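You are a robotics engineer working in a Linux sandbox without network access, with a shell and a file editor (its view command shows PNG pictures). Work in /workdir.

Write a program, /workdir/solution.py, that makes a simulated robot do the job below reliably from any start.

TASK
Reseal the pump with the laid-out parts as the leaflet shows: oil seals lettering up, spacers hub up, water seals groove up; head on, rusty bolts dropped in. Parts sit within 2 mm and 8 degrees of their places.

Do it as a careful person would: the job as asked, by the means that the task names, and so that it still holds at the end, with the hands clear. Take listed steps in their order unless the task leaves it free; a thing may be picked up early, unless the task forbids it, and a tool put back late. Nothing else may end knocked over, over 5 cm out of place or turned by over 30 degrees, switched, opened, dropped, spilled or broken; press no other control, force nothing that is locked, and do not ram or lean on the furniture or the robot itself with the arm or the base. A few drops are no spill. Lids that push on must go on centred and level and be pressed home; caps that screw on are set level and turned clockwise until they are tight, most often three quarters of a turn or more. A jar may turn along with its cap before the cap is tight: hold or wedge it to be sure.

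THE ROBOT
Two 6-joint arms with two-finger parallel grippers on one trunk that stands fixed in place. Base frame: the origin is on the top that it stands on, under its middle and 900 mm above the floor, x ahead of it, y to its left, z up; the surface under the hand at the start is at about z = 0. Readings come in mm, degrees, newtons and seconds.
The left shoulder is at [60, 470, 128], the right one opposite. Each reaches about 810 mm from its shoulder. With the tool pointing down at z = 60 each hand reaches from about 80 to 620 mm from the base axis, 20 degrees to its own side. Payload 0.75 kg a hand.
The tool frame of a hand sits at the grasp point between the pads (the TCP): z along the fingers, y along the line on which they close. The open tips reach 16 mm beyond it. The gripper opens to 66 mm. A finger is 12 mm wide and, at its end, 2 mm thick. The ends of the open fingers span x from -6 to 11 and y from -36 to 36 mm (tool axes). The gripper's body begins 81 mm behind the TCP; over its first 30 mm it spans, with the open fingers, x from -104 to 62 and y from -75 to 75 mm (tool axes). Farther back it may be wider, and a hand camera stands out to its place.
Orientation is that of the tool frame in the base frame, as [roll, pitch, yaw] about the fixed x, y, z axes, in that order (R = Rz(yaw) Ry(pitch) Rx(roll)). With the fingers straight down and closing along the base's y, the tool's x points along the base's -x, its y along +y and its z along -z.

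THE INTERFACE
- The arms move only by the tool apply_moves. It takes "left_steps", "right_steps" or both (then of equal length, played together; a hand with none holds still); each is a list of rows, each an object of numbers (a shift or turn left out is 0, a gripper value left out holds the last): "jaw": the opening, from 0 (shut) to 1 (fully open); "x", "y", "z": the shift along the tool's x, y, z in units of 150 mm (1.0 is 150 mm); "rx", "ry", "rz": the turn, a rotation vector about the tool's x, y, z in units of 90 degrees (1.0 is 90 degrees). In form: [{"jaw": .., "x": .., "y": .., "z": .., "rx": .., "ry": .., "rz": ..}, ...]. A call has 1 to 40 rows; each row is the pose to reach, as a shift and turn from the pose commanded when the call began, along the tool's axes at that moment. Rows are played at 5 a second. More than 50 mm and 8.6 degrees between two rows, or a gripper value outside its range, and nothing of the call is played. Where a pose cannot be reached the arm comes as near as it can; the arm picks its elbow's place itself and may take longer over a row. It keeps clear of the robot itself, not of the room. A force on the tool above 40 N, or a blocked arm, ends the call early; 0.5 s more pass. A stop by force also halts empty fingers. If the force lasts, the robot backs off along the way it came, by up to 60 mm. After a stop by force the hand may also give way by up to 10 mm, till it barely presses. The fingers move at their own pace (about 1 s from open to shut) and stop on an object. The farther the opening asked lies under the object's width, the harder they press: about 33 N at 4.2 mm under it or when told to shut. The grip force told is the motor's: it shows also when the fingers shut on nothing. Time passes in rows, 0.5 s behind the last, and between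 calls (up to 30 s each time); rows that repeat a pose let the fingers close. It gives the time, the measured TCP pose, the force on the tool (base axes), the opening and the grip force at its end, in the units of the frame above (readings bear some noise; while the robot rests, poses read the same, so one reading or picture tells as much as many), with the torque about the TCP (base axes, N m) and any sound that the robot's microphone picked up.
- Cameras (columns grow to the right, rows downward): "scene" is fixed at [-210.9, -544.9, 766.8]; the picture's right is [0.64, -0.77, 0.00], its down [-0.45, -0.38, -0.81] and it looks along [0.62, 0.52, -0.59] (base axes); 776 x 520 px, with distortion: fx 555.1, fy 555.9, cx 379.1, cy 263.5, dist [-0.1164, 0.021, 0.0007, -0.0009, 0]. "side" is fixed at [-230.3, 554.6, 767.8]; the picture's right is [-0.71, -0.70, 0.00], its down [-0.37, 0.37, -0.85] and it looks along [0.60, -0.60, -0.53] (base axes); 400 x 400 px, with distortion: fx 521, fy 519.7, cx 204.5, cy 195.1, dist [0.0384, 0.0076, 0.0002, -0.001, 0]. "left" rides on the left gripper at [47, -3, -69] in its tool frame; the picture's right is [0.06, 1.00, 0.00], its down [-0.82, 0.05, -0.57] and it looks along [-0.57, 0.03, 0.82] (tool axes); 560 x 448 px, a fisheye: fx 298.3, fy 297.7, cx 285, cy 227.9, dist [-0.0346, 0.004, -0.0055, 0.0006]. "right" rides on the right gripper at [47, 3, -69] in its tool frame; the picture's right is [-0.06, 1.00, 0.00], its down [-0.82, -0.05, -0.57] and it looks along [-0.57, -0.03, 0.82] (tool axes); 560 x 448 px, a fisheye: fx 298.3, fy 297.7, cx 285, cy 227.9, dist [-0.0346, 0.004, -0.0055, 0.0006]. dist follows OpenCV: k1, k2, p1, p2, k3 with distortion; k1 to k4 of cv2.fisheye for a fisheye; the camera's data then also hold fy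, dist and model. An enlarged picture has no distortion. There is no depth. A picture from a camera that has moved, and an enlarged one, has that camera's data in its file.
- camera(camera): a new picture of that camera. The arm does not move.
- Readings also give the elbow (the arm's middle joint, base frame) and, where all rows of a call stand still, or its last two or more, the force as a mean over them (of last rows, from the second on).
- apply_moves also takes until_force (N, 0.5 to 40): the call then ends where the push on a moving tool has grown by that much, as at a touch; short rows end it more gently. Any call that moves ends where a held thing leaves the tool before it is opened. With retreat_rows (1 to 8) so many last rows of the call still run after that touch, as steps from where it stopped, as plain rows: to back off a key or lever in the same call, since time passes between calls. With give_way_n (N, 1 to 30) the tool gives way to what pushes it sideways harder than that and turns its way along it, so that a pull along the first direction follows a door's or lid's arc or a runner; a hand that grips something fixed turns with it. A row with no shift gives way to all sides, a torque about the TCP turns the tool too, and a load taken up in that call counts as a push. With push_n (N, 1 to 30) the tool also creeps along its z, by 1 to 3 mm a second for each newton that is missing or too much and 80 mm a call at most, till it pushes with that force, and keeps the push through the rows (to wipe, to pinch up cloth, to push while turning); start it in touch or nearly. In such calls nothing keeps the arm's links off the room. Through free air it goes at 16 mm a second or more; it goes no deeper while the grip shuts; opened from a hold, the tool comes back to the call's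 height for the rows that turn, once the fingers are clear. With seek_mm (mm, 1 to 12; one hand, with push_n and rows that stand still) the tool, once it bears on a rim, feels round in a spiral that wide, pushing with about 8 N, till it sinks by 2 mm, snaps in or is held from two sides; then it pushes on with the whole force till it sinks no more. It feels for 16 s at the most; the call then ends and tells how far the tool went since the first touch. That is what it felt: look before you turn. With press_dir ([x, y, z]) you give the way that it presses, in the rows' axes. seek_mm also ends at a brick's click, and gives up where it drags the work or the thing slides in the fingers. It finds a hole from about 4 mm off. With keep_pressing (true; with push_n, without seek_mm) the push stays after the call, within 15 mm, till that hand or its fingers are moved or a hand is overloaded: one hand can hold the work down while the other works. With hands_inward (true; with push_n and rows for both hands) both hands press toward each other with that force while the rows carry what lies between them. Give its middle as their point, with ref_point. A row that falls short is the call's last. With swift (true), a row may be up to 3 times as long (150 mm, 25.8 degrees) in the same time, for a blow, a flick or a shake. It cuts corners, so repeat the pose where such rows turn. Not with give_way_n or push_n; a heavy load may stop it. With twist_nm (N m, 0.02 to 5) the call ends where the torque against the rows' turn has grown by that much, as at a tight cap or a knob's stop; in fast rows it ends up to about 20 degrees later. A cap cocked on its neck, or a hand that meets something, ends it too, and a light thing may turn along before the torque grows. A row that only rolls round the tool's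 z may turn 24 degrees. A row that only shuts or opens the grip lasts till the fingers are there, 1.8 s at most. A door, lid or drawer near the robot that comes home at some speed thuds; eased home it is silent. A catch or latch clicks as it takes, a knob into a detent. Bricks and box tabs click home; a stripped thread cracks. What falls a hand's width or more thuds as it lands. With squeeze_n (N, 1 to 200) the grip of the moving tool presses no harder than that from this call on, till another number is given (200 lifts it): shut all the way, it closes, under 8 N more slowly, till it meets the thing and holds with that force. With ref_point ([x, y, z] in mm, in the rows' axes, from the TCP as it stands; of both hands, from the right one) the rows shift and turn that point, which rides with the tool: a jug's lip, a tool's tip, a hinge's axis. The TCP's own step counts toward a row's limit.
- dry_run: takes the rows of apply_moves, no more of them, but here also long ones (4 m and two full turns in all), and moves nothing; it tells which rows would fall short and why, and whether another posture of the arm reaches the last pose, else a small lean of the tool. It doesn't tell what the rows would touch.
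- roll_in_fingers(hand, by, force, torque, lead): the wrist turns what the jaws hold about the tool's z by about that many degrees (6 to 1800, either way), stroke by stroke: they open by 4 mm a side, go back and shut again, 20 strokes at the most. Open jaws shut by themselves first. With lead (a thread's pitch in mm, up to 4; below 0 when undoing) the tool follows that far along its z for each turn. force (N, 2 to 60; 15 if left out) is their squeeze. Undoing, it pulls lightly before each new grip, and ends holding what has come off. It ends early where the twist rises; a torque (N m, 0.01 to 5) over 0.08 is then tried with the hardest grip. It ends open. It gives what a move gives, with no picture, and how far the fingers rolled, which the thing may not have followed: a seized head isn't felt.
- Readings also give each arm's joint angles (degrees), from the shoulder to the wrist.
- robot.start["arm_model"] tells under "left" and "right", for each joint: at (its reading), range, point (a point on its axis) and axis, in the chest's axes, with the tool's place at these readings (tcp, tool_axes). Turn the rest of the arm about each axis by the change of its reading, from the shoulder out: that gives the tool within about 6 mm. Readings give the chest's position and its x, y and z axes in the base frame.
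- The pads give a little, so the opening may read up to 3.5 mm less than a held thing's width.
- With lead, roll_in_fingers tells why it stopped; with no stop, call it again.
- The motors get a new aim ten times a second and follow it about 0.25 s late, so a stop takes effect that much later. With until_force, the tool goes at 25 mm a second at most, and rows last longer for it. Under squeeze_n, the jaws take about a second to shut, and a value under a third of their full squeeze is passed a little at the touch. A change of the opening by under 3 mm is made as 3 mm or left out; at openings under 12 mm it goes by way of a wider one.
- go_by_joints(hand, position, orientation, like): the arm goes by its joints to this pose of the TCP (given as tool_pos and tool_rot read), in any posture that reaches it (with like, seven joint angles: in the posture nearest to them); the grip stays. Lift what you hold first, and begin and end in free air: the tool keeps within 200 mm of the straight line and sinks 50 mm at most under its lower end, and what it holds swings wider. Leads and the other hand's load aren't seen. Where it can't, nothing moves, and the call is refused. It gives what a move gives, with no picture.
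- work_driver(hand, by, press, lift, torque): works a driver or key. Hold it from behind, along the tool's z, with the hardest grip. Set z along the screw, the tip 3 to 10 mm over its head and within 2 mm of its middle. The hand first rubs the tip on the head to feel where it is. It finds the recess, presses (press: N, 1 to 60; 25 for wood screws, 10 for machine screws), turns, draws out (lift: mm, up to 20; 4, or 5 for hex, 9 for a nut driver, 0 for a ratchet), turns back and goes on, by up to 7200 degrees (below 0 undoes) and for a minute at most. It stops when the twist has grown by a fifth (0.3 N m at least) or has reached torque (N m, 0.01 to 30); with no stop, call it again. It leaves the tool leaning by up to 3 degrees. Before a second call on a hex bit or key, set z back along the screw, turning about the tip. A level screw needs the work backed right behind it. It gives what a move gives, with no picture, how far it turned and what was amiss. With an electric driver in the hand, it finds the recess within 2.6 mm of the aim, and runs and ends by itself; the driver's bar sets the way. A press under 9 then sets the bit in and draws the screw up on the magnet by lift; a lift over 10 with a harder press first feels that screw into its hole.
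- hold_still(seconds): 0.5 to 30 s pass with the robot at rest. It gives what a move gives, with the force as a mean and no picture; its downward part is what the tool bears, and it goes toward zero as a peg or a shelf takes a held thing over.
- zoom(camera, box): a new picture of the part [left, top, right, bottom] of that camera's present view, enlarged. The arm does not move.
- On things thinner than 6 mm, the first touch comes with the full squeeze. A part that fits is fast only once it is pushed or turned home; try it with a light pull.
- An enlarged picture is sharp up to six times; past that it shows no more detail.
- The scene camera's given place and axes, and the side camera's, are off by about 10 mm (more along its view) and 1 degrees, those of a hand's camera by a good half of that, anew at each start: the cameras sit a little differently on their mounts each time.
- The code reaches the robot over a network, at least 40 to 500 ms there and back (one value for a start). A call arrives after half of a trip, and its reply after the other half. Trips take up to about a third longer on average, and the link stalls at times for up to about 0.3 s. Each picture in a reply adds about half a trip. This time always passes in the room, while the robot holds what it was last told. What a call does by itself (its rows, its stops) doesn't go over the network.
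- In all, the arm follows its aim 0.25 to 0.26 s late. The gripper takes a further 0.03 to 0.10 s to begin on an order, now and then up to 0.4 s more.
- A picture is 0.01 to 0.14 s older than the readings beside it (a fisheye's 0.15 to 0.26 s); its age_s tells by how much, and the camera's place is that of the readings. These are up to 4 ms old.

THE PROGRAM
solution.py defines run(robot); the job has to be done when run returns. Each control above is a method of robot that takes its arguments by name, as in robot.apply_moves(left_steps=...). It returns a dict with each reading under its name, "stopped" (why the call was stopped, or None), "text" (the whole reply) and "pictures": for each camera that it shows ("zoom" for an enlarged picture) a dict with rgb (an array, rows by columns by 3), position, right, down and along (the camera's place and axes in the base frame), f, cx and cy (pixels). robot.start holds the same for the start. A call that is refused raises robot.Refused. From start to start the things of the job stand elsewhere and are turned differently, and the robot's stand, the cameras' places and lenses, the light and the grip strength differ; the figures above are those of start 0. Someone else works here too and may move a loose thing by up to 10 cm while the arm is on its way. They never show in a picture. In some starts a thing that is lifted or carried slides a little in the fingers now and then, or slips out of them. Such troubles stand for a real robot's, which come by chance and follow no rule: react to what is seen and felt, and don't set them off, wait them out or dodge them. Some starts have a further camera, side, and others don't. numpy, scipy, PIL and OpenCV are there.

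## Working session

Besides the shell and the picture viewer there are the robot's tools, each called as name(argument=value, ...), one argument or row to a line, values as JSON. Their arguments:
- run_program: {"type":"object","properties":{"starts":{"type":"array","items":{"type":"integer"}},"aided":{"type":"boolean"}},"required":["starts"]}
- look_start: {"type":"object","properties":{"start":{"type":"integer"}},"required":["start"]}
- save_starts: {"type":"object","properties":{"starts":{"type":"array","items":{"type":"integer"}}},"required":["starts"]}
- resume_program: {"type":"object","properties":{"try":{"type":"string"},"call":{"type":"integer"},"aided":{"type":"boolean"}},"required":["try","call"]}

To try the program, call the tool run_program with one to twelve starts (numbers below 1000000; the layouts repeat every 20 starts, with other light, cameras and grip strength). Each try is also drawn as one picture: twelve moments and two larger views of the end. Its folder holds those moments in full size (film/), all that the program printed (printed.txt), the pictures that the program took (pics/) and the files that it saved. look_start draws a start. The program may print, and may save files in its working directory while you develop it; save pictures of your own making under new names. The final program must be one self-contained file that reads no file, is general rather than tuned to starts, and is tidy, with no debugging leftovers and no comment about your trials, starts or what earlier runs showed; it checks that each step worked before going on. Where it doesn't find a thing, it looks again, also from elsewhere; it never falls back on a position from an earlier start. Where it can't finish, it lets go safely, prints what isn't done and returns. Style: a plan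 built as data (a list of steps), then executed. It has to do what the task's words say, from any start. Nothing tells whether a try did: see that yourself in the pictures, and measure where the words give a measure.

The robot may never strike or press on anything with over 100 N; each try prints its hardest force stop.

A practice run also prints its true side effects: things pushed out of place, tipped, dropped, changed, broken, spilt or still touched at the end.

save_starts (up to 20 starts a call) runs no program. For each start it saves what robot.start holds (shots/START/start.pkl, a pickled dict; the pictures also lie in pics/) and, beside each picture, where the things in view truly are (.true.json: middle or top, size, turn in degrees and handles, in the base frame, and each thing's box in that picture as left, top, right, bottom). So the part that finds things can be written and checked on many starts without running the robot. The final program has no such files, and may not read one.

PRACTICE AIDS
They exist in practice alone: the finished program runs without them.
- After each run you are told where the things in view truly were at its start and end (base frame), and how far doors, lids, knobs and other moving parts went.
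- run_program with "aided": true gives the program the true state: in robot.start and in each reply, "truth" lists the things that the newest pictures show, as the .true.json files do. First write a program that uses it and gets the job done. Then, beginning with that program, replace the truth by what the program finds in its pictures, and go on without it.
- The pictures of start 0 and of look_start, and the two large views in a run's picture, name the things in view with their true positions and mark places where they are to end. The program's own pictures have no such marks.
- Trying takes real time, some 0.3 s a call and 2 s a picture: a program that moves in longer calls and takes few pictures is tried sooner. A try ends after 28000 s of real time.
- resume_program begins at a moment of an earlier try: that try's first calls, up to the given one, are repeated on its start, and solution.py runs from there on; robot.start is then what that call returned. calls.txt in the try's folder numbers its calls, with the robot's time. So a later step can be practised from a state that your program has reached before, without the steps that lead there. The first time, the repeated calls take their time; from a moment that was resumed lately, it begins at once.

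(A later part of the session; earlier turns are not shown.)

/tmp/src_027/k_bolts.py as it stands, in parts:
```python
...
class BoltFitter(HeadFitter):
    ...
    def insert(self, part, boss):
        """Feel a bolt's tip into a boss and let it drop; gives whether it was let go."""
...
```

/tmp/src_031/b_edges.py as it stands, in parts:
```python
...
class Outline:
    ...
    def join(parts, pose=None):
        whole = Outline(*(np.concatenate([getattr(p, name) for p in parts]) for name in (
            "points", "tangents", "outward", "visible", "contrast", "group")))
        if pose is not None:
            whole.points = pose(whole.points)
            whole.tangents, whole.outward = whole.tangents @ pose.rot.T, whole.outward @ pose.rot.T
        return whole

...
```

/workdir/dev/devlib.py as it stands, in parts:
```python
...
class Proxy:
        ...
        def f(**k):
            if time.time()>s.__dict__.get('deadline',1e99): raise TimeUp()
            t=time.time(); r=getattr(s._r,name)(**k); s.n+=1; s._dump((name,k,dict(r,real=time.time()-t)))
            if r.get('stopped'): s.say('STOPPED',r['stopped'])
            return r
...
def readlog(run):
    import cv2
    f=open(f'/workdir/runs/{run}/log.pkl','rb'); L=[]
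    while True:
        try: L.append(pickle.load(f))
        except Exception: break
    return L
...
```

```bash
cd /workdir; for r in runs/03[01]_start*; do echo "== $r"; grep -E "hop |took head|lifted|head in hand|left the tool" $r/out.txt | awk '/hop |took head/{f=1} f' | cut -c1-150 | grep -v "^.*lifted \[2" | head -24; done
```

```text
== runs/030_start30
[404] hop right 38 40 -110 [ 44.41  47.12  52.47 -14.6   66.96  47.84]
[411] took head right 25.30 [0.51 0.79 0.08]
[412] lifted 40.24 [ 44.44  47.33  44.32 -13.39  74.54  46.47] [-16.50 -16.80 -14.70] 25.30
[416] lifted 40.59 [ 82.09  48.09  43.1   -9.16 105.22 146.76] [1.60 7.40 -13.20] 25.30
[431] took head left 26.80 [-1.44  0.61 -2.88]
[432] lifted [-0.51 -2.02 36.02] [80.97 16.76 96.66 -0.41 54.7  11.86] [0.60 -4.80 -20.70] 25.30
[434] head in hand [ 0.15 -0.35 -1.28] [-0.06  0.17 -0.04] 0.80 [1.00 1.00 0.96 0.90 0.88 0.80 0.55]
[662] took head left 26.40 [0.   0.05 3.86]
== runs/030_start34
[364] hop left 26 -44 120 [ 37.95  33.67  78.87 -25.83  50.47  55.72]
[370] took head left 25.40 [-0.65  0.08 -0.07]
[371] lifted 31.74 [ 37.96  33.83  72.16 -23.93  56.16  52.49] [-15.80 12.20 -11.30] 25.40
[388] took head left 27.30 [-0.72  0.77 -0.49]
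[389] lifted [ 0.75 -3.82 36.03] [ 77.15  14.45  99.99  -0.23  61.   -26.17] [2.20 -7.20 -20.10] 25.40
[391] head in hand [  0.73  -0.27 -10.62] [ 0.48 -0.3   0.11] 0.81 [1.00 1.00 0.67 0.95 1.00 0.81 0.59]
[580] took head left 25.40 [ 0.01 -0.23  1.6 ]
[608] took head left 25.40 [0.13 0.81 0.42]
== runs/030_start35
[500] hop left 26 -28 100 [ 56.01  49.02  63.87 -62.3   46.    86.61]
[506] took head left 25.50 [ 1.06  0.89 -0.96]
[507] lifted 30.93 [ 56.07  48.77  58.14 -57.7   49.17  79.85] [-9.60 14.50 -7.00] 25.30
[524] took head left 28.60 [-0.13  0.78  0.29]
[525] lifted [ 0.09 -2.32 35.43] [ 71.59  13.09 102.82   2.58  59.53 -43.08] [1.40 -2.30 -20.90] 25.30
[528] head in hand [ -0.66   1.15 -12.07] [0.3  0.08 0.93] 0.86 [1.00 0.79 1.00 1.00 1.00 0.92 0.57]
[742] took head left 25.30 [ 0.22 -0.62 -0.93]
== runs/030_start38
[451] hop left 26 -44 120 [ 39.76  37.32  74.66 -29.05  43.32  55.09]
[458] took head left 25.40 [ 1.76 -0.51  1.56]
[459] lifted 29.33 [ 39.83  37.73  68.29 -25.88  48.71  49.86] [-17.20 15.30 -11.50] 25.40
[476] took head left 26.90 [-0.86  0.26 -1.43]
[477] lifted [-0.53 -2.79 33.2 ] [ 77.24  13.63 102.08   2.6   57.38 -31.43] [0.70 -3.80 -21.70] 25.40
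[480] head in hand [-0.3   1.33 -1.97] [-0.09 -0.07  0.13] 0.83 [1.00 0.96 1.00 0.96 0.75 0.80 0.69]
[692] took head left 25.40 [0.57 0.02 3.03]
[719] took head left 25.40 [-1.1   0.42  2.24]
[747] took head left 25.70 [-0.49  0.52  4.1 ]
== runs/030_start40
== runs/030_start41
[382] hop right 38 -4 40 [ 48.13  55.59  50.09 -12.72  20.62  15.29]
[390] took head right 25.60 [0.26 0.9  0.93]
[391] lifted 41.01 [48.06 55.33 43.43 -9.98 26.2  12.75] [-18.50 -22.60 -11.20] 25.50
[404] hop left 52 -48 -90 [ 27.46  44.86  64.35  36.55  68.79 -93.86]
[409] took head left 26.40 [1.4  0.24 0.56]
[410] lifted 52.88 [ 27.34  45.16  53.7   34.38  76.59 -87.16] [-22.00 11.90 -13.00] 25.50
[428] took head left 27.90 [-2.5   0.09 -0.78]
[429] lifted [ 0.1  -1.26 34.91] [ 79.81  14.77 100.55  -7.6   60.68  15.78] [0.60 -4.40 -21.60] 25.50
[431] head in hand [ -0.21   0.48 -11.22] [0.23 0.18 0.99] 0.81 [0.46 1.00 1.00 0.90 1.00 0.84 0.66]
[462] took head left 25.50 [ 0.39 -0.63 -0.57]
[463] lifted [ 2.21  1.14 34.97] [ 37.79  11.87  86.67  -1.9   79.7  -56.41] [5.20 -5.00 -18.10] 25.50
[465] head in hand [ -0.23  -0.95 -10.59] [-1.37  0.22  0.11] 0.55 [0.62 0.25 1.00 0.31 0.47 0.49 0.69]
[496] took head left 25.50 [-0.79 -1.44  0.47]
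[497] lifted [ 3.39  2.75 35.31] [ 37.93  12.11  86.26  -2.13  79.9  -56.25] [3.60 -2.90 -18.70] 25.50
[499] head in hand [ 0.09 -0.2  -8.45] [ 0.95 -0.53  0.07] 0.52 [0.37 0.34 1.00 0.30 0.71 0.54 0.45]
[535] took head left 25.50 [-0.24 -1.35 -0.43]
[536] lifted [ 3.33  3.33 36.03] [ 37.77  11.46  86.56  -2.69  80.14 -56.35] [3.40 -2.60 -19.50] 25.30
[538] head in hand [ 0.18  1.79 -4.08] [ 0.57 -0.04  0.35] 0.44 [0.47 0.54 0.14 0.17 0.67 0.39 0.59]
[571] took head left 27.70 [-0.59  0.6  -0.84]
[572] lifted [ 2.86  0.77 33.71] [ 38.12  11.59  86.92  -2.58  78.93 -49.75] [3.60 -3.40 -20.40] 25.50
[574] head in hand [  0.73   0.76 -10.13] [ 0.64 -0.13  0.05] 0.80 [0.67 1.00 1.00 0.92 1.00 0.77 0.65]
[605] took head left 27.70 [-0.98  0.53 -0.65]
[606] lifted [ 3.22  1.98 35.52] [ 37.89  12.12  85.88  -2.69  79.84 -54.01] [3.60 -1.20 -19.50] 25.50
[608] head in hand [  0.78   0.72 -10.42] [-0.06 -0.31 -0.21] 0.83 [0.72 1.00 1.00 0.91 1.00 0.81 0.71]
== runs/030_start42
[395] hop left 26 -32 140 [ 50.35  49.03  59.94 -31.91  29.5   41.08]
[403] took head left 26.90 [ 0.91  0.87 -0.02]
[404] lifted 27.70 [ 50.46  48.64  56.09 -30.97  32.29  39.1 ] [-13.50 17.30 -10.40] 25.30
[422] took head left 28.50 [-1.43  0.52  0.12]
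[423] lifted [ 1.58 -2.36 34.32] [ 74.62  13.53 102.42  -0.29  59.34 -28.75] [1.60 -3.90 -21.30] 25.30
[426] head in hand [ -0.35   0.16 -13.5 ] [-0.28 -0.01  0.51] 0.89 [1.00 0.78 1.00 0.99 1.00 0.92 0.70]
== runs/030_start43
[481] hop left 26 -28 80 [ 55.69  46.61  57.76 -34.59  68.08 100.44]
[488] took head left 26.00 [ 3.52  0.29 -1.74]
[489] lifted 25.57 [ 56.1   46.35  53.44 -33.92  71.8   96.47] [-13.90 19.30 -12.90] 25.40
[508] took head left 27.10 [ 0.05 -0.   -2.02]
[509] lifted [-1.66 -2.7  35.02] [ 76.8   18.43  93.42   2.58  61.22 -22.28] [1.20 -6.30 -20.80] 25.40
[512] head in hand [-0.38  0.31 -1.58] [-0.22  0.34 -0.1 ] 0.81 [1.00 1.00 0.98 0.83 0.71 0.78 0.71]
[740] took head left 25.40 [-0.64  0.53  0.75]
== runs/030_start44
[405] hop left 26 -24 110 [ 55.61  41.09  70.68 -42.23  50.77  80.59]
[412] took head left 25.50 [ 5.61 -0.51  0.43]
[413] lifted 29.39 [ 55.89  41.23  64.98 -38.83  55.14  76.28] [-14.50 21.30 -11.00] 25.40
[428] took head left 26.30 [-1.27  0.38 -2.53]
[429] lifted [-1.45 -3.47 34.66] [ 75.02  10.36 105.32   2.96  57.79 -18.35] [0.80 -4.60 -22.20] 25.40
[432] head in hand [-0.13  0.25 -1.26] [ 0.22 -0.11 -0.01] 0.81 [1.00 0.57 1.00 1.00 0.96 0.83 0.60]
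[685] took head left 25.40 [ 0.4  -0.32  1.88]
[710] took head left 25.40 [0.05 0.52 2.26]
== runs/030_start45
[382] hop right 26 44 -40 [ 46.73  51.7   46.17 -19.61  62.73  60.04]
[389] took head right 27.10 [1.67 0.43 0.47]
[390] lifted 22.53 [ 46.93  52.14  41.25 -19.63  67.41  58.45] [-16.60 -17.90 -15.60] 25.40
[406] took head left 30.00 [ 0.08  0.58 -1.88]
[407] lifted [ 0.78 -1.59 34.18] [  71.7     5.54  112.89    8.81   64.29 -109.73] [1.80 -2.30 -20.70] 25.40
[409] head in hand [ 0.27 -0.97 -2.33] [-0.09  0.1   0.05] 0.77 [0.96 1.00 0.88 0.94 0.71 0.82 0.45]
[657] took head left 25.40 [-0.25 -0.09 -1.08]
== runs/030_start46
[738] hop left 38 -28 -100 [ 33.66  47.59  66.56  60.66  38.88 -95.52]
[745] took head left 25.90 [-2.42 -1.55 -0.75]
[746] lifted 42.46 [ 33.8   47.52  58.26  53.76  43.34 -83.2 ] [-23.00 15.60 -9.50] 25.50
[761] took head left 26.60 [ 0.59  0.69 -1.89]
[762] lifted [-0.08 -1.68 34.3 ] [77.76 16.54 97.17 -5.76 63.79 47.58] [1.20 -3.80 -20.80] 25.50
[764] head in hand [-0.54 -0.09 -1.64] [ 0.03 -0.05 -0.29] 0.84 [1.00 1.00 1.00 1.00 0.54 0.81 0.74]
[794] took head left 25.50 [ 0.08  0.38 -0.36]
[795] lifted [ 1.02 -1.13 34.56] [ 35.86  11.04  87.09   3.14  80.25 -60.93] [4.40 -4.00 -20.40] 25.50
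[797] head in hand [ 0.66 -1.36 -7.81] [-0.42  0.1   0.28] 0.72 [0.77 1.00 0.90 1.00 0.43 0.71 0.56]
[829] took head left 27.00 [-0.59  0.27 -1.28]
[830] lifted [ 1.62 -1.29 35.06] [ 36.38  11.5   86.7    2.5   79.86 -61.31] [3.40 -3.20 -20.30] 25.50
[832] head in hand [ 0.54 -0.23 -2.2 ] [-4.71 -0.52  0.73] 0.85 [1.00 1.00 1.00 1.00 0.72 0.85 0.67]
== runs/030_start47
[413] hop left 38 -36 -80 [  27.93   50.76   60.18   59.04   57.39 -105.93]
[420] took head left 28.30 [ 0.81 -0.81  0.71]
[421] lifted 42.95 [ 27.98  50.92  51.61  55.46  62.15 -96.57] [-15.10 8.20 -8.60] 25.40
[438] took head left 26.90 [-1.18  0.76 -1.58]
[439] lifted [ 1.46 -3.61 36.54] [77.07 15.53 97.95 -4.5  58.16 40.19] [1.60 -6.80 -21.40] 25.40
[441] head in hand [ 0.7   0.28 -2.31] [ 0.14 -0.08  0.12] 0.81 [0.75 1.00 0.83 0.90 1.00 0.80 0.68]
[670] took head left 25.40 [ 0.63  0.7  -0.39]
== runs/031_start41
[453] hop right 38 -4 40 [ 48.18  55.4   50.43 -12.9   20.54  15.46]
[461] took head right 25.50 [-0.65  0.68  0.44]
[462] lifted 45.16 [48.21 55.19 42.61 -8.53 27.15 10.28] [-22.20 -25.90 -10.70] 25.50
[475] hop left 52 -40 -70 [  25.59   43.11   71.47   46.96   63.07 -109.8 ]
[480] took head left 28.90 [ 2.28 -1.11  0.82]
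[481] lifted 53.82 [ 25.64  43.18  60.86  42.99  69.81 -99.55] [-19.60 9.10 -11.70] 25.50
[500] took head left 30.20 [-0.88  0.34  2.74]
[501] lifted [ 1.43 -2.82 34.97] [ 79.48  17.31  97.22 -10.08  62.64  38.28] [-0.10 -3.00 -21.00] 25.50
[503] head in hand [  0.63   1.86 -15.06] [ 0.31 -0.17 -1.24] 0.82 [0.79 1.00 1.00 0.91 1.00 0.85 0.57]
[508] STOPPED stopped in row 4 (left hand): the held thing left the tool; the commanded pose is now the measured one
== runs/031_start46
[345] hop left 38 -28 -100 [ 33.65  47.7   66.27  60.5   39.   -95.28]
[352] took head left 27.80 [ 1.99 -2.09  0.88]
[353] lifted 45.39 [ 33.83  47.89  57.1   51.27  44.04 -81.63] [-24.30 15.00 -8.80] 25.50
[374] took head left 26.60 [-1.64 -0.44 -1.49]
[375] lifted [-0.12 -3.5  35.18] [77.96 17.64 95.22 -6.24 64.45 45.63] [0.50 -3.80 -21.90] 25.50
[377] head in hand [ 0.19 -0.06 -2.35] [0.46 0.3  0.02] 0.89 [1.00 1.00 1.00 1.00 1.00 0.86 0.71]
[590] took head left 25.50 [0.2  0.28 1.3 ]
== runs/031_start48
[378] hop left 26 -32 120 [ 47.84  36.07  77.01 -36.24  50.81  65.22]
[387] took head left 25.50 [-0.4   0.94 -0.8 ]
[388] lifted 27.84 [ 47.84  35.93  71.63 -34.52  55.24  61.84] [-11.40 13.90 -12.40] 25.30
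[405] took head left 27.30 [-1.31  0.14 -1.87]
[406] lifted [ 3.42 -1.53 35.34] [ 76.11   9.83 105.85  -1.51  60.18 -18.3 ] [1.20 -4.50 -21.20] 25.30
[409] head in hand [ 0.17  0.43 -1.95] [ 0.36 -0.19 -0.29] 0.80 [1.00 0.60 1.00 1.00 1.00 0.78 0.63]
[629] took head left 25.30 [-0.47  0.37  0.18]
== runs/031_start49
[366] hop left 26 -36 100 [ 48.12  52.58  49.02 -36.25  60.82  76.55]
[371] took head left 27.30 [-1.44  1.7   0.93]
[372] lifted 30.63 [ 48.05  52.7   43.14 -35.15  65.47  71.25] [-21.60 25.30 -12.10] 25.30
[385] took head left 26.00 [-0.6   0.23 -3.45]
[386] lifted [ 0.41 -1.25 34.8 ] [ 74.76  17.73  95.49   7.55  58.95 -40.23] [1.30 -3.90 -21.50] 25.30
[388] head in hand [ 0.43 -0.62 -0.79] [-0.08 -0.18  0.34] 0.77 [0.88 1.00 0.71 0.88 0.83 0.85 0.48]
[571] took head left 25.30 [ 0.55 -0.46 -0.45]
== runs/031_start50
[419] hop right 38 40 -110 [ 44.38  47.38  51.91 -14.48  67.24  48.34]
[425] took head right 25.50 [-0.56  0.47 -1.81]
[426] lifted 42.43 [ 44.31  47.34  43.5  -13.35  74.75  46.53] [-20.60 -20.80 -13.70] 25.50
[451] took head left 26.90 [-1.2  -0.72 -2.99]
[452] lifted [ 0.86 -2.76 35.74] [80.73 20.17 90.94 -0.07 62.61 14.38] [0.50 -4.10 -20.30] 25.50
[454] head in hand [-0.87 -0.88 -3.96] [-0.   -0.09  0.04] 0.81 [1.00 1.00 0.96 0.95 0.83 0.83 0.53]
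[522] took head left 26.90 [-1.55 -0.39 -3.  ]
[523] lifted [ 0.58 -2.93 35.24] [81.27 17.44 95.65 -1.39 55.13 14.86] [0.00 -4.10 -20.50] 25.50
[525] head in hand [-0.32 -0.22 -4.33] [-0.22 -0.18  0.55] 0.84 [0.88 1.00 1.00 0.96 1.00 0.82 0.64]
[588] head in hand [ 0.58  0.2  -9.55] [-0.87  0.47  0.26] 0.45 [0.21 0.44 0.49 0.58 0.48 0.43 0.48]
[620] took head left 0.00 [ -6.52  -2.98 -34.89]
== runs/031_start51
[382] hop right 26 20 -50 [ 35.87  51.54  58.82  54.13  37.78 -90.54]
[391] took head right 27.20 [ 0.94  1.38 -0.59]
[392] lifted 29.18 [ 35.95  51.35  53.26  47.75  41.29 -81.24] [-22.20 -15.30 -9.80] 25.40
[404] hop left 38 -36 70 [ 47.86  45.5   58.05 -28.92  71.92  97.69]
[409] took head left 26.80 [-0.34  1.01 -0.83]
[410] lifted 43.09 [ 47.89  45.22  50.17 -28.2   79.    93.62] [-20.20 22.30 -12.80] 25.00
[423] took head left 25.60 [ 0.47  0.39 -2.58]
[424] lifted [ 0.64 -1.9  36.05] [ 75.    15.83 100.47   7.35  44.46 -25.77] [-0.20 -3.10 -22.80] 25.40
[427] head in hand [-0.05  1.16 -0.65] [0.09 0.04 0.33] 0.73 [1.00 0.71 0.65 0.72 1.00 0.84 0.37]
[453] took head left 27.20 [-1.47  0.45  0.13]
[454] lifted [ 1.71  0.17 33.82] [ 37.05  10.69  88.35   3.12  77.71 -59.19] [4.30 -2.90 -21.00] 25.40
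[456] head in hand [ 0.61  0.2  -2.62] [ 4.5  -0.49  0.75] 0.80 [0.54 1.00 1.00 0.98 0.76 0.78 0.73]
[663] took head left 25.60 [ 1.2  -0.07  0.37]
== runs/031_start52
[384] hop left 38 -44 -120 [ 29.97  32.99  80.11  19.2   49.1  -51.54]
[389] took head left 25.20 [1.22 0.53 1.41]
[390] lifted 41.02 [ 30.02  33.14  71.96  16.57  56.12 -47.98] [-18.30 10.20 -12.60] 25.00
[405] took head left 26.00 [-2.05  0.73 -2.29]
[406] lifted [ 0.48 -2.53 34.48] [ 79.32  14.16 100.92  -4.06  59.48  16.62] [1.20 -3.90 -20.10] 25.40
[408] head in hand [ 0.62 -1.22 -0.24] [ 0.24  0.32 -0.12] 0.76 [1.00 1.00 0.86 0.90 0.83 0.84 0.37]
[626] took head left 25.40 [-0.86  0.32  0.71]
[640] took head left 25.40 [-0.24  0.91  0.23]
== runs/031_start54
[366] hop left 26 -44 120 [ 37.9   33.82  78.52 -25.68  50.61  55.16]
[373] took head left 25.40 [-0.84  0.78  1.17]
[374] STOPPED stopped in row 6 (left hand): the held thing left the tool; the commanded pose is now the measured one
[376] lifted 62.46 [ 37.83  31.61  71.55 -25.51  54.22  53.46] [3.90 -2.60 -6.40] 0.00
[431] hop left 26 -44 120 [ 38.04  35.32  75.91 -25.34  51.62  54.39]
[438] took head left 25.40 [1.16 0.4  0.39]
[439] STOPPED stopped in row 5 (left hand): the held thing left the tool; the commanded pose is now the measured one
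[441] lifted 62.42 [ 38.01  32.63  69.86 -25.    54.85  52.24] [3.50 -2.40 -5.20] 0.00
[497] hop left 26 -40 120 [ 39.9   34.66  79.65 -35.18  45.82  63.47]
[504] took head left 25.40 [-1.04  0.15 -1.01]
[505] STOPPED stopped in row 8 (left hand): the held thing left the tool; the commanded pose is now the measured one
[507] lifted 56.04 [ 39.9   33.26  71.85 -33.49  50.46  59.68] [2.60 -2.60 -5.70] 0.00
[563] hop left 26 -40 120 [ 40.08  36.93  75.5  -34.49  47.77  62.76]
[570] took head left 25.40 [-2.07  0.46 -0.33]
[571] STOPPED stopped in row 8 (left hand): the held thing left the tool; the commanded pose is now the measured one
[573] lifted 61.50 [ 40.1   35.2   67.83 -34.18  51.98  60.15] [4.80 -5.20 -4.40] 0.00
== runs/031_start55
[377] hop left 26 -28 100 [ 56.06  49.06  63.43 -61.72  46.85  86.54]
[382] took head left 25.50 [ 0.75  0.27 -0.02]
[383] lifted 28.67 [ 56.12  48.9   58.27 -58.18  49.34  80.99] [-14.00 20.70 -9.00] 25.50
[397] took head left 26.20 [-0.84  0.23 -0.96]
[398] lifted [ 1.31 -1.3  34.46] [ 71.58  13.11 102.44   2.53  60.12 -43.34] [1.80 -4.20 -20.90] 25.50
[401] head in hand [ 0.12  0.51 -1.73] [-0.5  -0.07  0.19] 0.80 [1.00 1.00 1.00 1.00 0.71 0.75 0.61]
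[596] took head left 25.50 [ 0.47 -0.15 -0.24]
== runs/031_start57
[303] hop left 38 -40 -130 [ 29.97  39.32  77.61  51.74  31.29 -69.06]
[310] took head left 25.50 [ 1.53  0.44 -0.79]
[311] lifted 39.07 [ 29.89  39.18  69.9   43.31  36.41 -58.91] [-16.00 7.60 -10.60] 25.50
[328] took head left 27.40 [-0.34  1.05 -1.1 ]
[329] lifted [-0.39 -1.39 34.7 ] [ 77.73   6.1  111.61  -1.98  56.21  27.08] [0.40 -4.30 -22.50] 25.50
[331] head in hand [ 1.07  0.19 -2.42] [ 0.27  0.16 -0.28] 0.78 [1.00 1.00 0.60 0.94 1.00 0.77 0.54]
[516] took head left 25.50 [-0.21 -0.91 -0.4 ]
== runs/031_start58
[351] hop left 38 -40 120 [ 41.4   35.54  81.12 -42.15  36.95  67.69]
[359] took head left 25.50 [0.65 0.62 0.23]
[360] lifted 43.38 [ 41.28  35.35  72.63 -35.92  43.54  60.17] [-16.10 14.80 -10.20] 25.50
[379] took head left 26.80 [ 1.26  0.84 -0.79]
[380] lifted [ 0.45 -2.47 35.78] [ 73.11   8.31 109.04   2.14  55.96 -30.87] [0.80 -4.10 -21.70] 25.50
[383] head in hand [-0.65  0.3  -5.39] [-0.22 -0.33  0.03] 0.76 [1.00 0.62 1.00 0.92 0.75 0.79 0.55]
[606] took head left 25.50 [ 0.34 -0.07 -0.13]
== runs/031_start59
[379] hop left 26 -36 120 [ 44.09  43.55  63.3  -27.8   51.58  52.78]
[385] took head left 25.40 [ 1.12  0.76 -0.  ]
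[386] lifted 24.33 [ 44.1   43.53  58.67 -26.19  55.74  50.37] [-14.00 13.10 -13.80] 25.40
[400] took head left 26.40 [-0.72  0.14 -1.12]
[401] lifted [ 0.35 -2.26 34.73] [ 73.94  17.44  95.86   1.57  63.5  -27.51] [1.90 -3.80 -21.30] 25.40
[404] head in hand [-0.09  1.03 -1.66] [0.06 0.09 0.05] 0.77 [1.00 0.53 1.00 1.00 0.62 0.80 0.62]
[603] took head left 25.40 [-0.35  0.91  0.11]
```

```bash
cd /workdir; cat dev/calls.py; sed -n 1,80p dev/devlib.py
```

```text
import sys; sys.path.insert(0,'/workdir/dev')
from devlib import *
run,a,b=sys.argv[1],int(sys.argv[2]),int(sys.argv[3]); L=readlog(run)
for n in range(a,b+1):
    name,k,r=L[n]; h='right' if 'right_steps' in k or k.get('hand')=='right' or k.get('camera')=='right' else 'left'
    rows=k.get(h+'_steps',[])
    if h+'_tool_pos' in r: print(n,name[:5],h[0],len(rows),'jaw>',rows and rows[-1].get('jaw') is not None and round(rows[-1]['jaw']*66,1),'w',r[h+'_gripper_width'],'gf',r[h+'_gripper_force'],r[h+'_tool_pos'],r[h+'_ft_force'],(r.get('stopped') or '')[:60], [l for l in r['text'].split('\n') if 'sound' in l.lower() or 'heard' in l.lower()])
    else: print(n,name)
import sys, pickle, time, os, glob, types, builtins, json
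import numpy as np
np.set_printoptions(suppress=True,linewidth=200,precision=2)
def source(): return '\n\n'.join(open(f).read().rstrip()+'\n' for f in sorted(glob.glob('/workdir/dev/src/*.py')))
def load():
    m=types.ModuleType('sol'); src=source(); fn='/tmp/sol_%d.py'%(hash(src)%10**8); open(fn,'w').write(src); exec(compile(src,fn,'exec'),m.__dict__); sys.modules['sol']=m; return m
class TimeUp(BaseException): pass
class Proxy:
    """logs every call to log.pkl (a stream)"""
    def __init__(s,robot):
        s._r=robot; s.start=robot.start; s.Refused=robot.Refused; s._f=open('log.pkl','wb'); s.n=0; s._dump(('start',{},robot.start)); s.out=open('out.txt','w')
    def _dump(s,e):
        import cv2
        n,k,r=e; r=dict(r)
        if r.get('pictures'): r['pictures']={c:dict(p,rgb=cv2.imencode('.png',p['rgb'],[cv2.IMWRITE_PNG_COMPRESSION,1])[1]) for c,p in r['pictures'].items()}
        pickle.dump((n,k,r),s._f); s._f.flush()
    def say(s,*a): builtins.print('[%d]'%s.n,*a,file=s.out,flush=True)
    def __getattr__(s,name):
        def f(**k):
            if time.time()>s.__dict__.get('deadline',1e99): raise TimeUp()
            t=time.time(); r=getattr(s._r,name)(**k); s.n+=1; s._dump((name,k,dict(r,real=time.time()-t)))
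            if r.get('stopped'): s.say('STOPPED',r['stopped'])
            return r
        return f
def readlog(run):
    import cv2
    f=open(f'/workdir/runs/{run}/log.pkl','rb'); L=[]
    while True:
        try: L.append(pickle.load(f))
        except Exception: break
    return L
def dec(r):
    import cv2
    r=dict(r)
    if r.get('pictures'): r['pictures']={c:dict(p,rgb=cv2.imdecode(p['rgb'],1)) for c,p in r['pictures'].items()}
    return r
class Fake:
    def __init__(s,L): s.start=dec(L[0][2]); s.Refused=Exception
def rebuild(S,run,upto=None):
    """arms and pictures of a logged run (pictures carry .n, the call number)"""
    L=readlog(run); rb=Fake(L); arms={h:S.Arm(rb,h) for h in S.HANDS}; P=[]
    for n,(name,k,r) in enumerate(L[:upto]):
        if n==0: continue
        if 'left_tool_pos' in r:
            for a in arms.values(): a.note(r)
        if name in('camera','zoom') and k['camera'] in arms:
            p=S.Picture(list(dec(r)['pictures'].values())[0],arms[k['camera']]); p.n=n; P.append(p)
    return L,arms,P
def truth(i):
    T={}
    for c in ['scene','left','right','side']:
        for th in json.load(open(f'/workdir/shots/{i%20}/pics/000_{c}.true.json'))['things']: T[(th['name'],tuple(th['centre']))]=th
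    return list(T.values())
def calibrated(S,run,upto=None):
    """rebuild + calibration from the first 20 survey pictures, cached"""
    L,arms,P=rebuild(S,run,upto); f=f'/workdir/runs/{run}/cal.pkl'
    if not os.path.exists(f):
        sv=[]
        for h in S.HANDS: sv+=[p for p in P if p.arm is arms[h] and p.dist is not None][:len(S.SURVEY)]
        X=S.calibrate(list(arms.values()),sv); savecal(arms.values(),f,X)
    loadcal(S,arms.values(),f)
    for p in P: p.locate()
    for a in arms.values():
        own=[p for p in P if p.arm is a and p.dist is not None][:len(S.SURVEY)]
        if len(own)==len(S.SURVEY): a.open_view=S.open_view(own)
    return L,arms,P
def savecal(arms,f,X=None):
    pickle.dump(dict({a.hand:(a.offset,a.mount.p,a.mount.rot,a.given_mount.p,a.given_mount.rot,a.given_bias) for a in arms},X=X),open(f,'wb'))
def loadcal(S,arms,f):
    C=pickle.load(open(f,'rb'))
    for a in arms:
        c=C[a.hand]; a.offset=c[0]; a.mount=S.Pose(c[1],c[2]); a.given_mount=S.Pose(c[3],c[4]); a.given_bias=c[5]
    return C.get('X')
def show(ims,out='/tmp/m.png',cols=2,scale=1.0):
    sys.path.insert(0,'/workdir'); from mont import mont
    mont([np.ascontiguousarray(np.clip(i[...,::-1] if i.ndim==3 else i,0,255).astype(np.uint8)) for i in ims],out,cols,scale)
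def gam(im,g=0.55): return (255*(np.clip(im,0,255)/255.)**g).astype(np.uint8)
def draw(p,outs,g=0.55,im=None,col=(0,255,0),sc=1):
    import cv2
    if im is None:
```

```bash
cd /workdir; cat dev/exp11.py; cat dev/src/z_plan.py
```

```text
import sys; sys.path.insert(0,'/workdir/dev')
from devlib import *
import resource, traceback
S=load()
from sol import *
note=lambda *a: S.note(*a)
CAP=58*60
RESUME=None
def run(robot):
    t0=time.time(); r=begin(S,robot); done=[]; steps=PLAN; r.deadline=t0+CAP
    if RESUME:
        w=restore(S,r,*RESUME[:2]); steps=PLAN[RESUME[2]:]
        for k in ('spacer_tops','bosses','bolt_views'): w.__dict__.setdefault(k,{})
    else: w=S.Mechanic(r)
    open('src.py','w').write(source())
    try:
        for n,step in enumerate(steps):
            if time.time()-t0>CAP: note('TIME CAP'); break
            note('=== STEP',step.name,'t %.0f real %.0f cpu %.0f'%(w.left.reading['time'],time.time()-t0,time.process_time()))
            try: w.perform(step); done.append('.')
            except Exception as e:
                note('FAILED',repr(e)); done.append('X')
                if not isinstance(e,S.Failed): note(traceback.format_exc())
                if w.pump is None or step.kind in ('head',None) or done.count('X')>1: break
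                w.active.load=0; w.active.grip(40); w.active.rise(25)
                for p in w.parts: p.hold=None
            if n==0: savecal(w.arms,'cal.pkl')
            if PLAN.index(step) in (8,9,14): checkpoint(w,r,{8:'w',9:'h',14:'b'}[PLAN.index(step)])
        w.stand_clear()
    except TimeUp: note('TIME CAP'); done.append('T')
    except Exception: note(traceback.format_exc())
    print(''.join(done),'calls',r.n,'real %.0f cpu %.0f rss %d'%(time.time()-t0,time.process_time(),resource.getrusage(0).ru_maxrss/1024))
# ---------------------------------------------------------------- the plan

class Mechanic(BoltFitter):
    """Carries out the steps of the plan."""

    def empty_hands(self):
        for part in self.parts:
            if part.hold is not None and part.kind == "head":
                self.set_head_back(part, self.active)
            elif part.hold is not None:
                self.put_down(part, self.active)

    def choose(self, kind):
        parts = [part for part in self.parts if part.kind == kind and not part.fitted]
        if not parts:
            raise Lost("no %s was found" % kind)
        return min(parts, key=lambda part: radial(part.middle - self.left.kin.shoulder))

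    def perform(self, step):
        """Do one step; where something is not found, look round again and start the step anew."""
        trouble = None
        for _ in range(4):
            try:
                if trouble or self.pump is None:
                    self.empty_hands()
                    self.take_stock()
                if step.kind is None:
                    return step.action(self)
                part = self.choose(step.kind)
                step.action(self, part, step.place)
                part.fitted = True
                return
            except Lost as lost:
                note("LOST", lost)
                trouble = lost
        raise trouble

    def stand_clear(self):
        self.empty_hands()
        for arm in self.arms:
            park(arm)


Step = namedtuple("Step", "name action kind place", defaults=(None, None))
PLAN = ([Step("oil seal on plunger %d" % (k + 1), Mechanic.thread_ring, "oil seal", k) for k in range(3)]
        + [Step("%s on plunger %d" % (kind, k + 1), Mechanic.thread_ring, kind, k) for k, kind in enumerate(SPACERS)]
        + [Step("water seal on plunger %d" % (k + 1), Mechanic.lay_ring, "water seal", k) for k in range(3)]
        + [Step("head on the pump", Mechanic.fit_head, "head")]
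        + [Step("bolt in boss %d" % (k + 1), Mechanic.drop_bolt, "bolt", k) for k in range(5)]
        + [Step("all bolts down", Mechanic.settle_bolts)])


def run(robot):
    mechanic, steps = Mechanic(robot), list(PLAN)
    try:
        while steps:
            mechanic.perform(steps[0])
            steps.pop(0)
    except Exception as trouble:
        print("Stopped: %s. Not done: %s." % (trouble, ", ".join(step.name for step in steps)))
    try:
        mechanic.stand_clear()
    except (Failed, robot.Refused) as trouble:
        print("The hands could not stand clear: %s." % trouble)
```

```bash
cd /workdir; cat > /tmp/g.py <<'E'
import sys,re,glob; sys.path.insert(0,'/workdir/dev')
from devlib import *
for d in sorted(glob.glob('/workdir/runs/0[23][01789]_start*')):
    run=d.split('/')[-1]
    try: T=open(d+'/out.txt').read()
    except: continue
    if 'took head' not in T: continue
    L=readlog(run); out=[]
    for l in T.split('\n'):
        m=re.match(r'\[(\d+)\] took head (\w+) ([\d.]+)',l)
        if m: n=int(m[1]); h=m[2]; out.append('%s%.0f/%.0f(w%s)'%(h[0],L[n][2][h+'_gripper_force'],L[min(n+1,len(L)-1)][2].get(h+'_gripper_force',-1),m[3][:4]))
        m=re.match(r'\[(\d+)\] head in hand \[(.*?)\]',l)
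        if m: out.append('slide%.0f'%float(m[2].split()[2]))
        if 'left the tool' in l and out: out.append('LEFT')
    print(run,' '.join(out[:9]))
E
python /tmp/g.py
```

```text
027_start20 r33/33(w27.0) l33/33(w25.4) slide0
027_start22 l33/33(w25.5) l33/33(w25.5) slide0
027_start23 l27/27(w26.9) l26/27(w25.3) slide-4
027_start24 l33/33(w25.2) l33/33(w25.2) slide-0
027_start25 r32/33(w30.5) r33/33(w26.6) l33/33(w26.6) slide1
027_start26 l33/33(w26.3) l33/33(w25.6) slide-0
027_start27 l32/32(w27.4) l32/32(w25.3) slide-0 l32/32(w26.2) slide-0 l23/22(w0.00)
027_start33 l31/31(w27.4) l30/31(w25.4) l31/31(w25.4) slide0
027_start36 r21/21(w26.7) l21/20(w25.5) slide-2 l21/21(w25.5) slide-2 l21/20(w25.5) slide-2 l22/21(w25.5) slide-3
028_start24 l33/33(w25.2)
029_start28 l25/25(w25.5) l25/25(w25.5) slide-5 l25/25(w27.5) slide0 l25/25(w26.5) slide0 l25/25(w27.2) slide-0
029_start29 l33/33(w27.0) l33/33(w25.5) LEFT
029_start30 r33/33(w25.3) l33/33(w25.3) slide0 l33/33(w25.3) l33/33(w25.3) l34/33(w25.3) l33/33(w25.3) l33/33(w25.5) l33/33(w25.3)
029_start31 r33/33(w29.6) l33/33(w26.5) l33/32(w25.4) slide-0 l33/33(w25.4) l33/33(w25.4)
029_start32 l33/33(w25.2) l33/33(w25.5) slide1 l32/33(w25.5) l33/33(w25.5)
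029_start34 l22/21(w26.9) l20/21(w25.4) slide-3 l22/21(w25.7) l21/21(w26.1) l21/21(w25.7) l21/21(w25.4) l21/20(w25.4) l21/21(w25.7)
029_start37 l33/33(w25.6) l33/32(w25.4) slide0
029_start38 l32/33(w25.4) l33/33(w25.4) slide-0 l33/33(w25.4) slide0 l33/34(w25.4) slide0
029_start39 l33/33(w25.2) l32/34(w25.2) slide0 l33/33(w25.2)
029_start53 l33/33(w26.7) l33/34(w25.4) l33/33(w25.4) slide-2 l33/33(w25.4)
029_start56 r22/22(w29.9) l23/22(w25.5)
030_start30 r33/33(w25.3) l32/33(w26.8) slide-1 l33/34(w26.4)
030_start34 l22/21(w25.4) l21/21(w27.3) slide-11 l21/21(w25.4) l21/21(w25.4)
030_start35 l24/24(w25.5) l24/24(w28.6) slide-12 l24/24(w25.3)
030_start38 l33/33(w25.4) l33/33(w26.9) slide-2 l34/33(w25.4) l32/34(w25.4) l33/33(w25.7)
030_start41 r19/20(w25.6) l20/20(w26.4) l20/21(w27.9) slide-11 l20/20(w25.5) slide-11 l20/20(w25.5) slide-8 l20/20(w25.5)
030_start42 l22/22(w26.9) l22/22(w28.5) slide-14
030_start43 l33/33(w26.0) l33/33(w27.1) slide-2 l34/33(w25.4)
030_start44 l32/32(w25.5) l32/32(w26.3) slide-1 l32/33(w25.4) l32/32(w25.4)
030_start45 r33/33(w27.1) l33/33(w30.0) slide-2 l33/33(w25.4)
030_start46 l32/32(w25.9) l32/32(w26.6) slide-2 l32/32(w25.5) slide-8 l32/32(w27.0) slide-2
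030_start47 l30/30(w28.3) l30/30(w26.9) slide-2 l30/30(w25.4)
031_start41 r20/20(w25.5) l20/20(w28.9) l20/20(w30.2) slide-15 LEFT
031_start46 l32/32(w27.8) l32/32(w26.6) slide-2 l31/32(w25.5)
031_start48 l33/33(w25.5) l33/33(w27.3) slide-2 l33/33(w25.3)
031_start49 l33/34(w27.3) l33/33(w26.0) slide-1 l33/33(w25.3)
031_start50 r27/27(w25.5) l27/27(w26.9) slide-4 l27/27(w26.9) slide-4 slide-10 l21/22(w0.00)
031_start51 r33/33(w27.2) l33/33(w26.8) l33/33(w25.6) slide-1 l33/33(w27.2) slide-3 l33/33(w25.6)
031_start52 l33/32(w25.2) l33/33(w26.0) slide-0 l33/33(w25.4) l33/33(w25.4)
031_start54 l20/16(w25.4) LEFT l20/14(w25.4) LEFT l20/14(w25.4) LEFT l20/16(w25.4) LEFT
031_start55 l33/33(w25.5) l33/33(w26.2) slide-2 l33/33(w25.5)
031_start57 l33/33(w25.5) l33/33(w27.4) slide-2 l33/33(w25.5)
031_start58 l28/28(w25.5) l29/28(w26.8) slide-5 l28/28(w25.5)
031_start59 l32/33(w25.4) l33/33(w26.4) slide-2 l33/33(w25.4)
```

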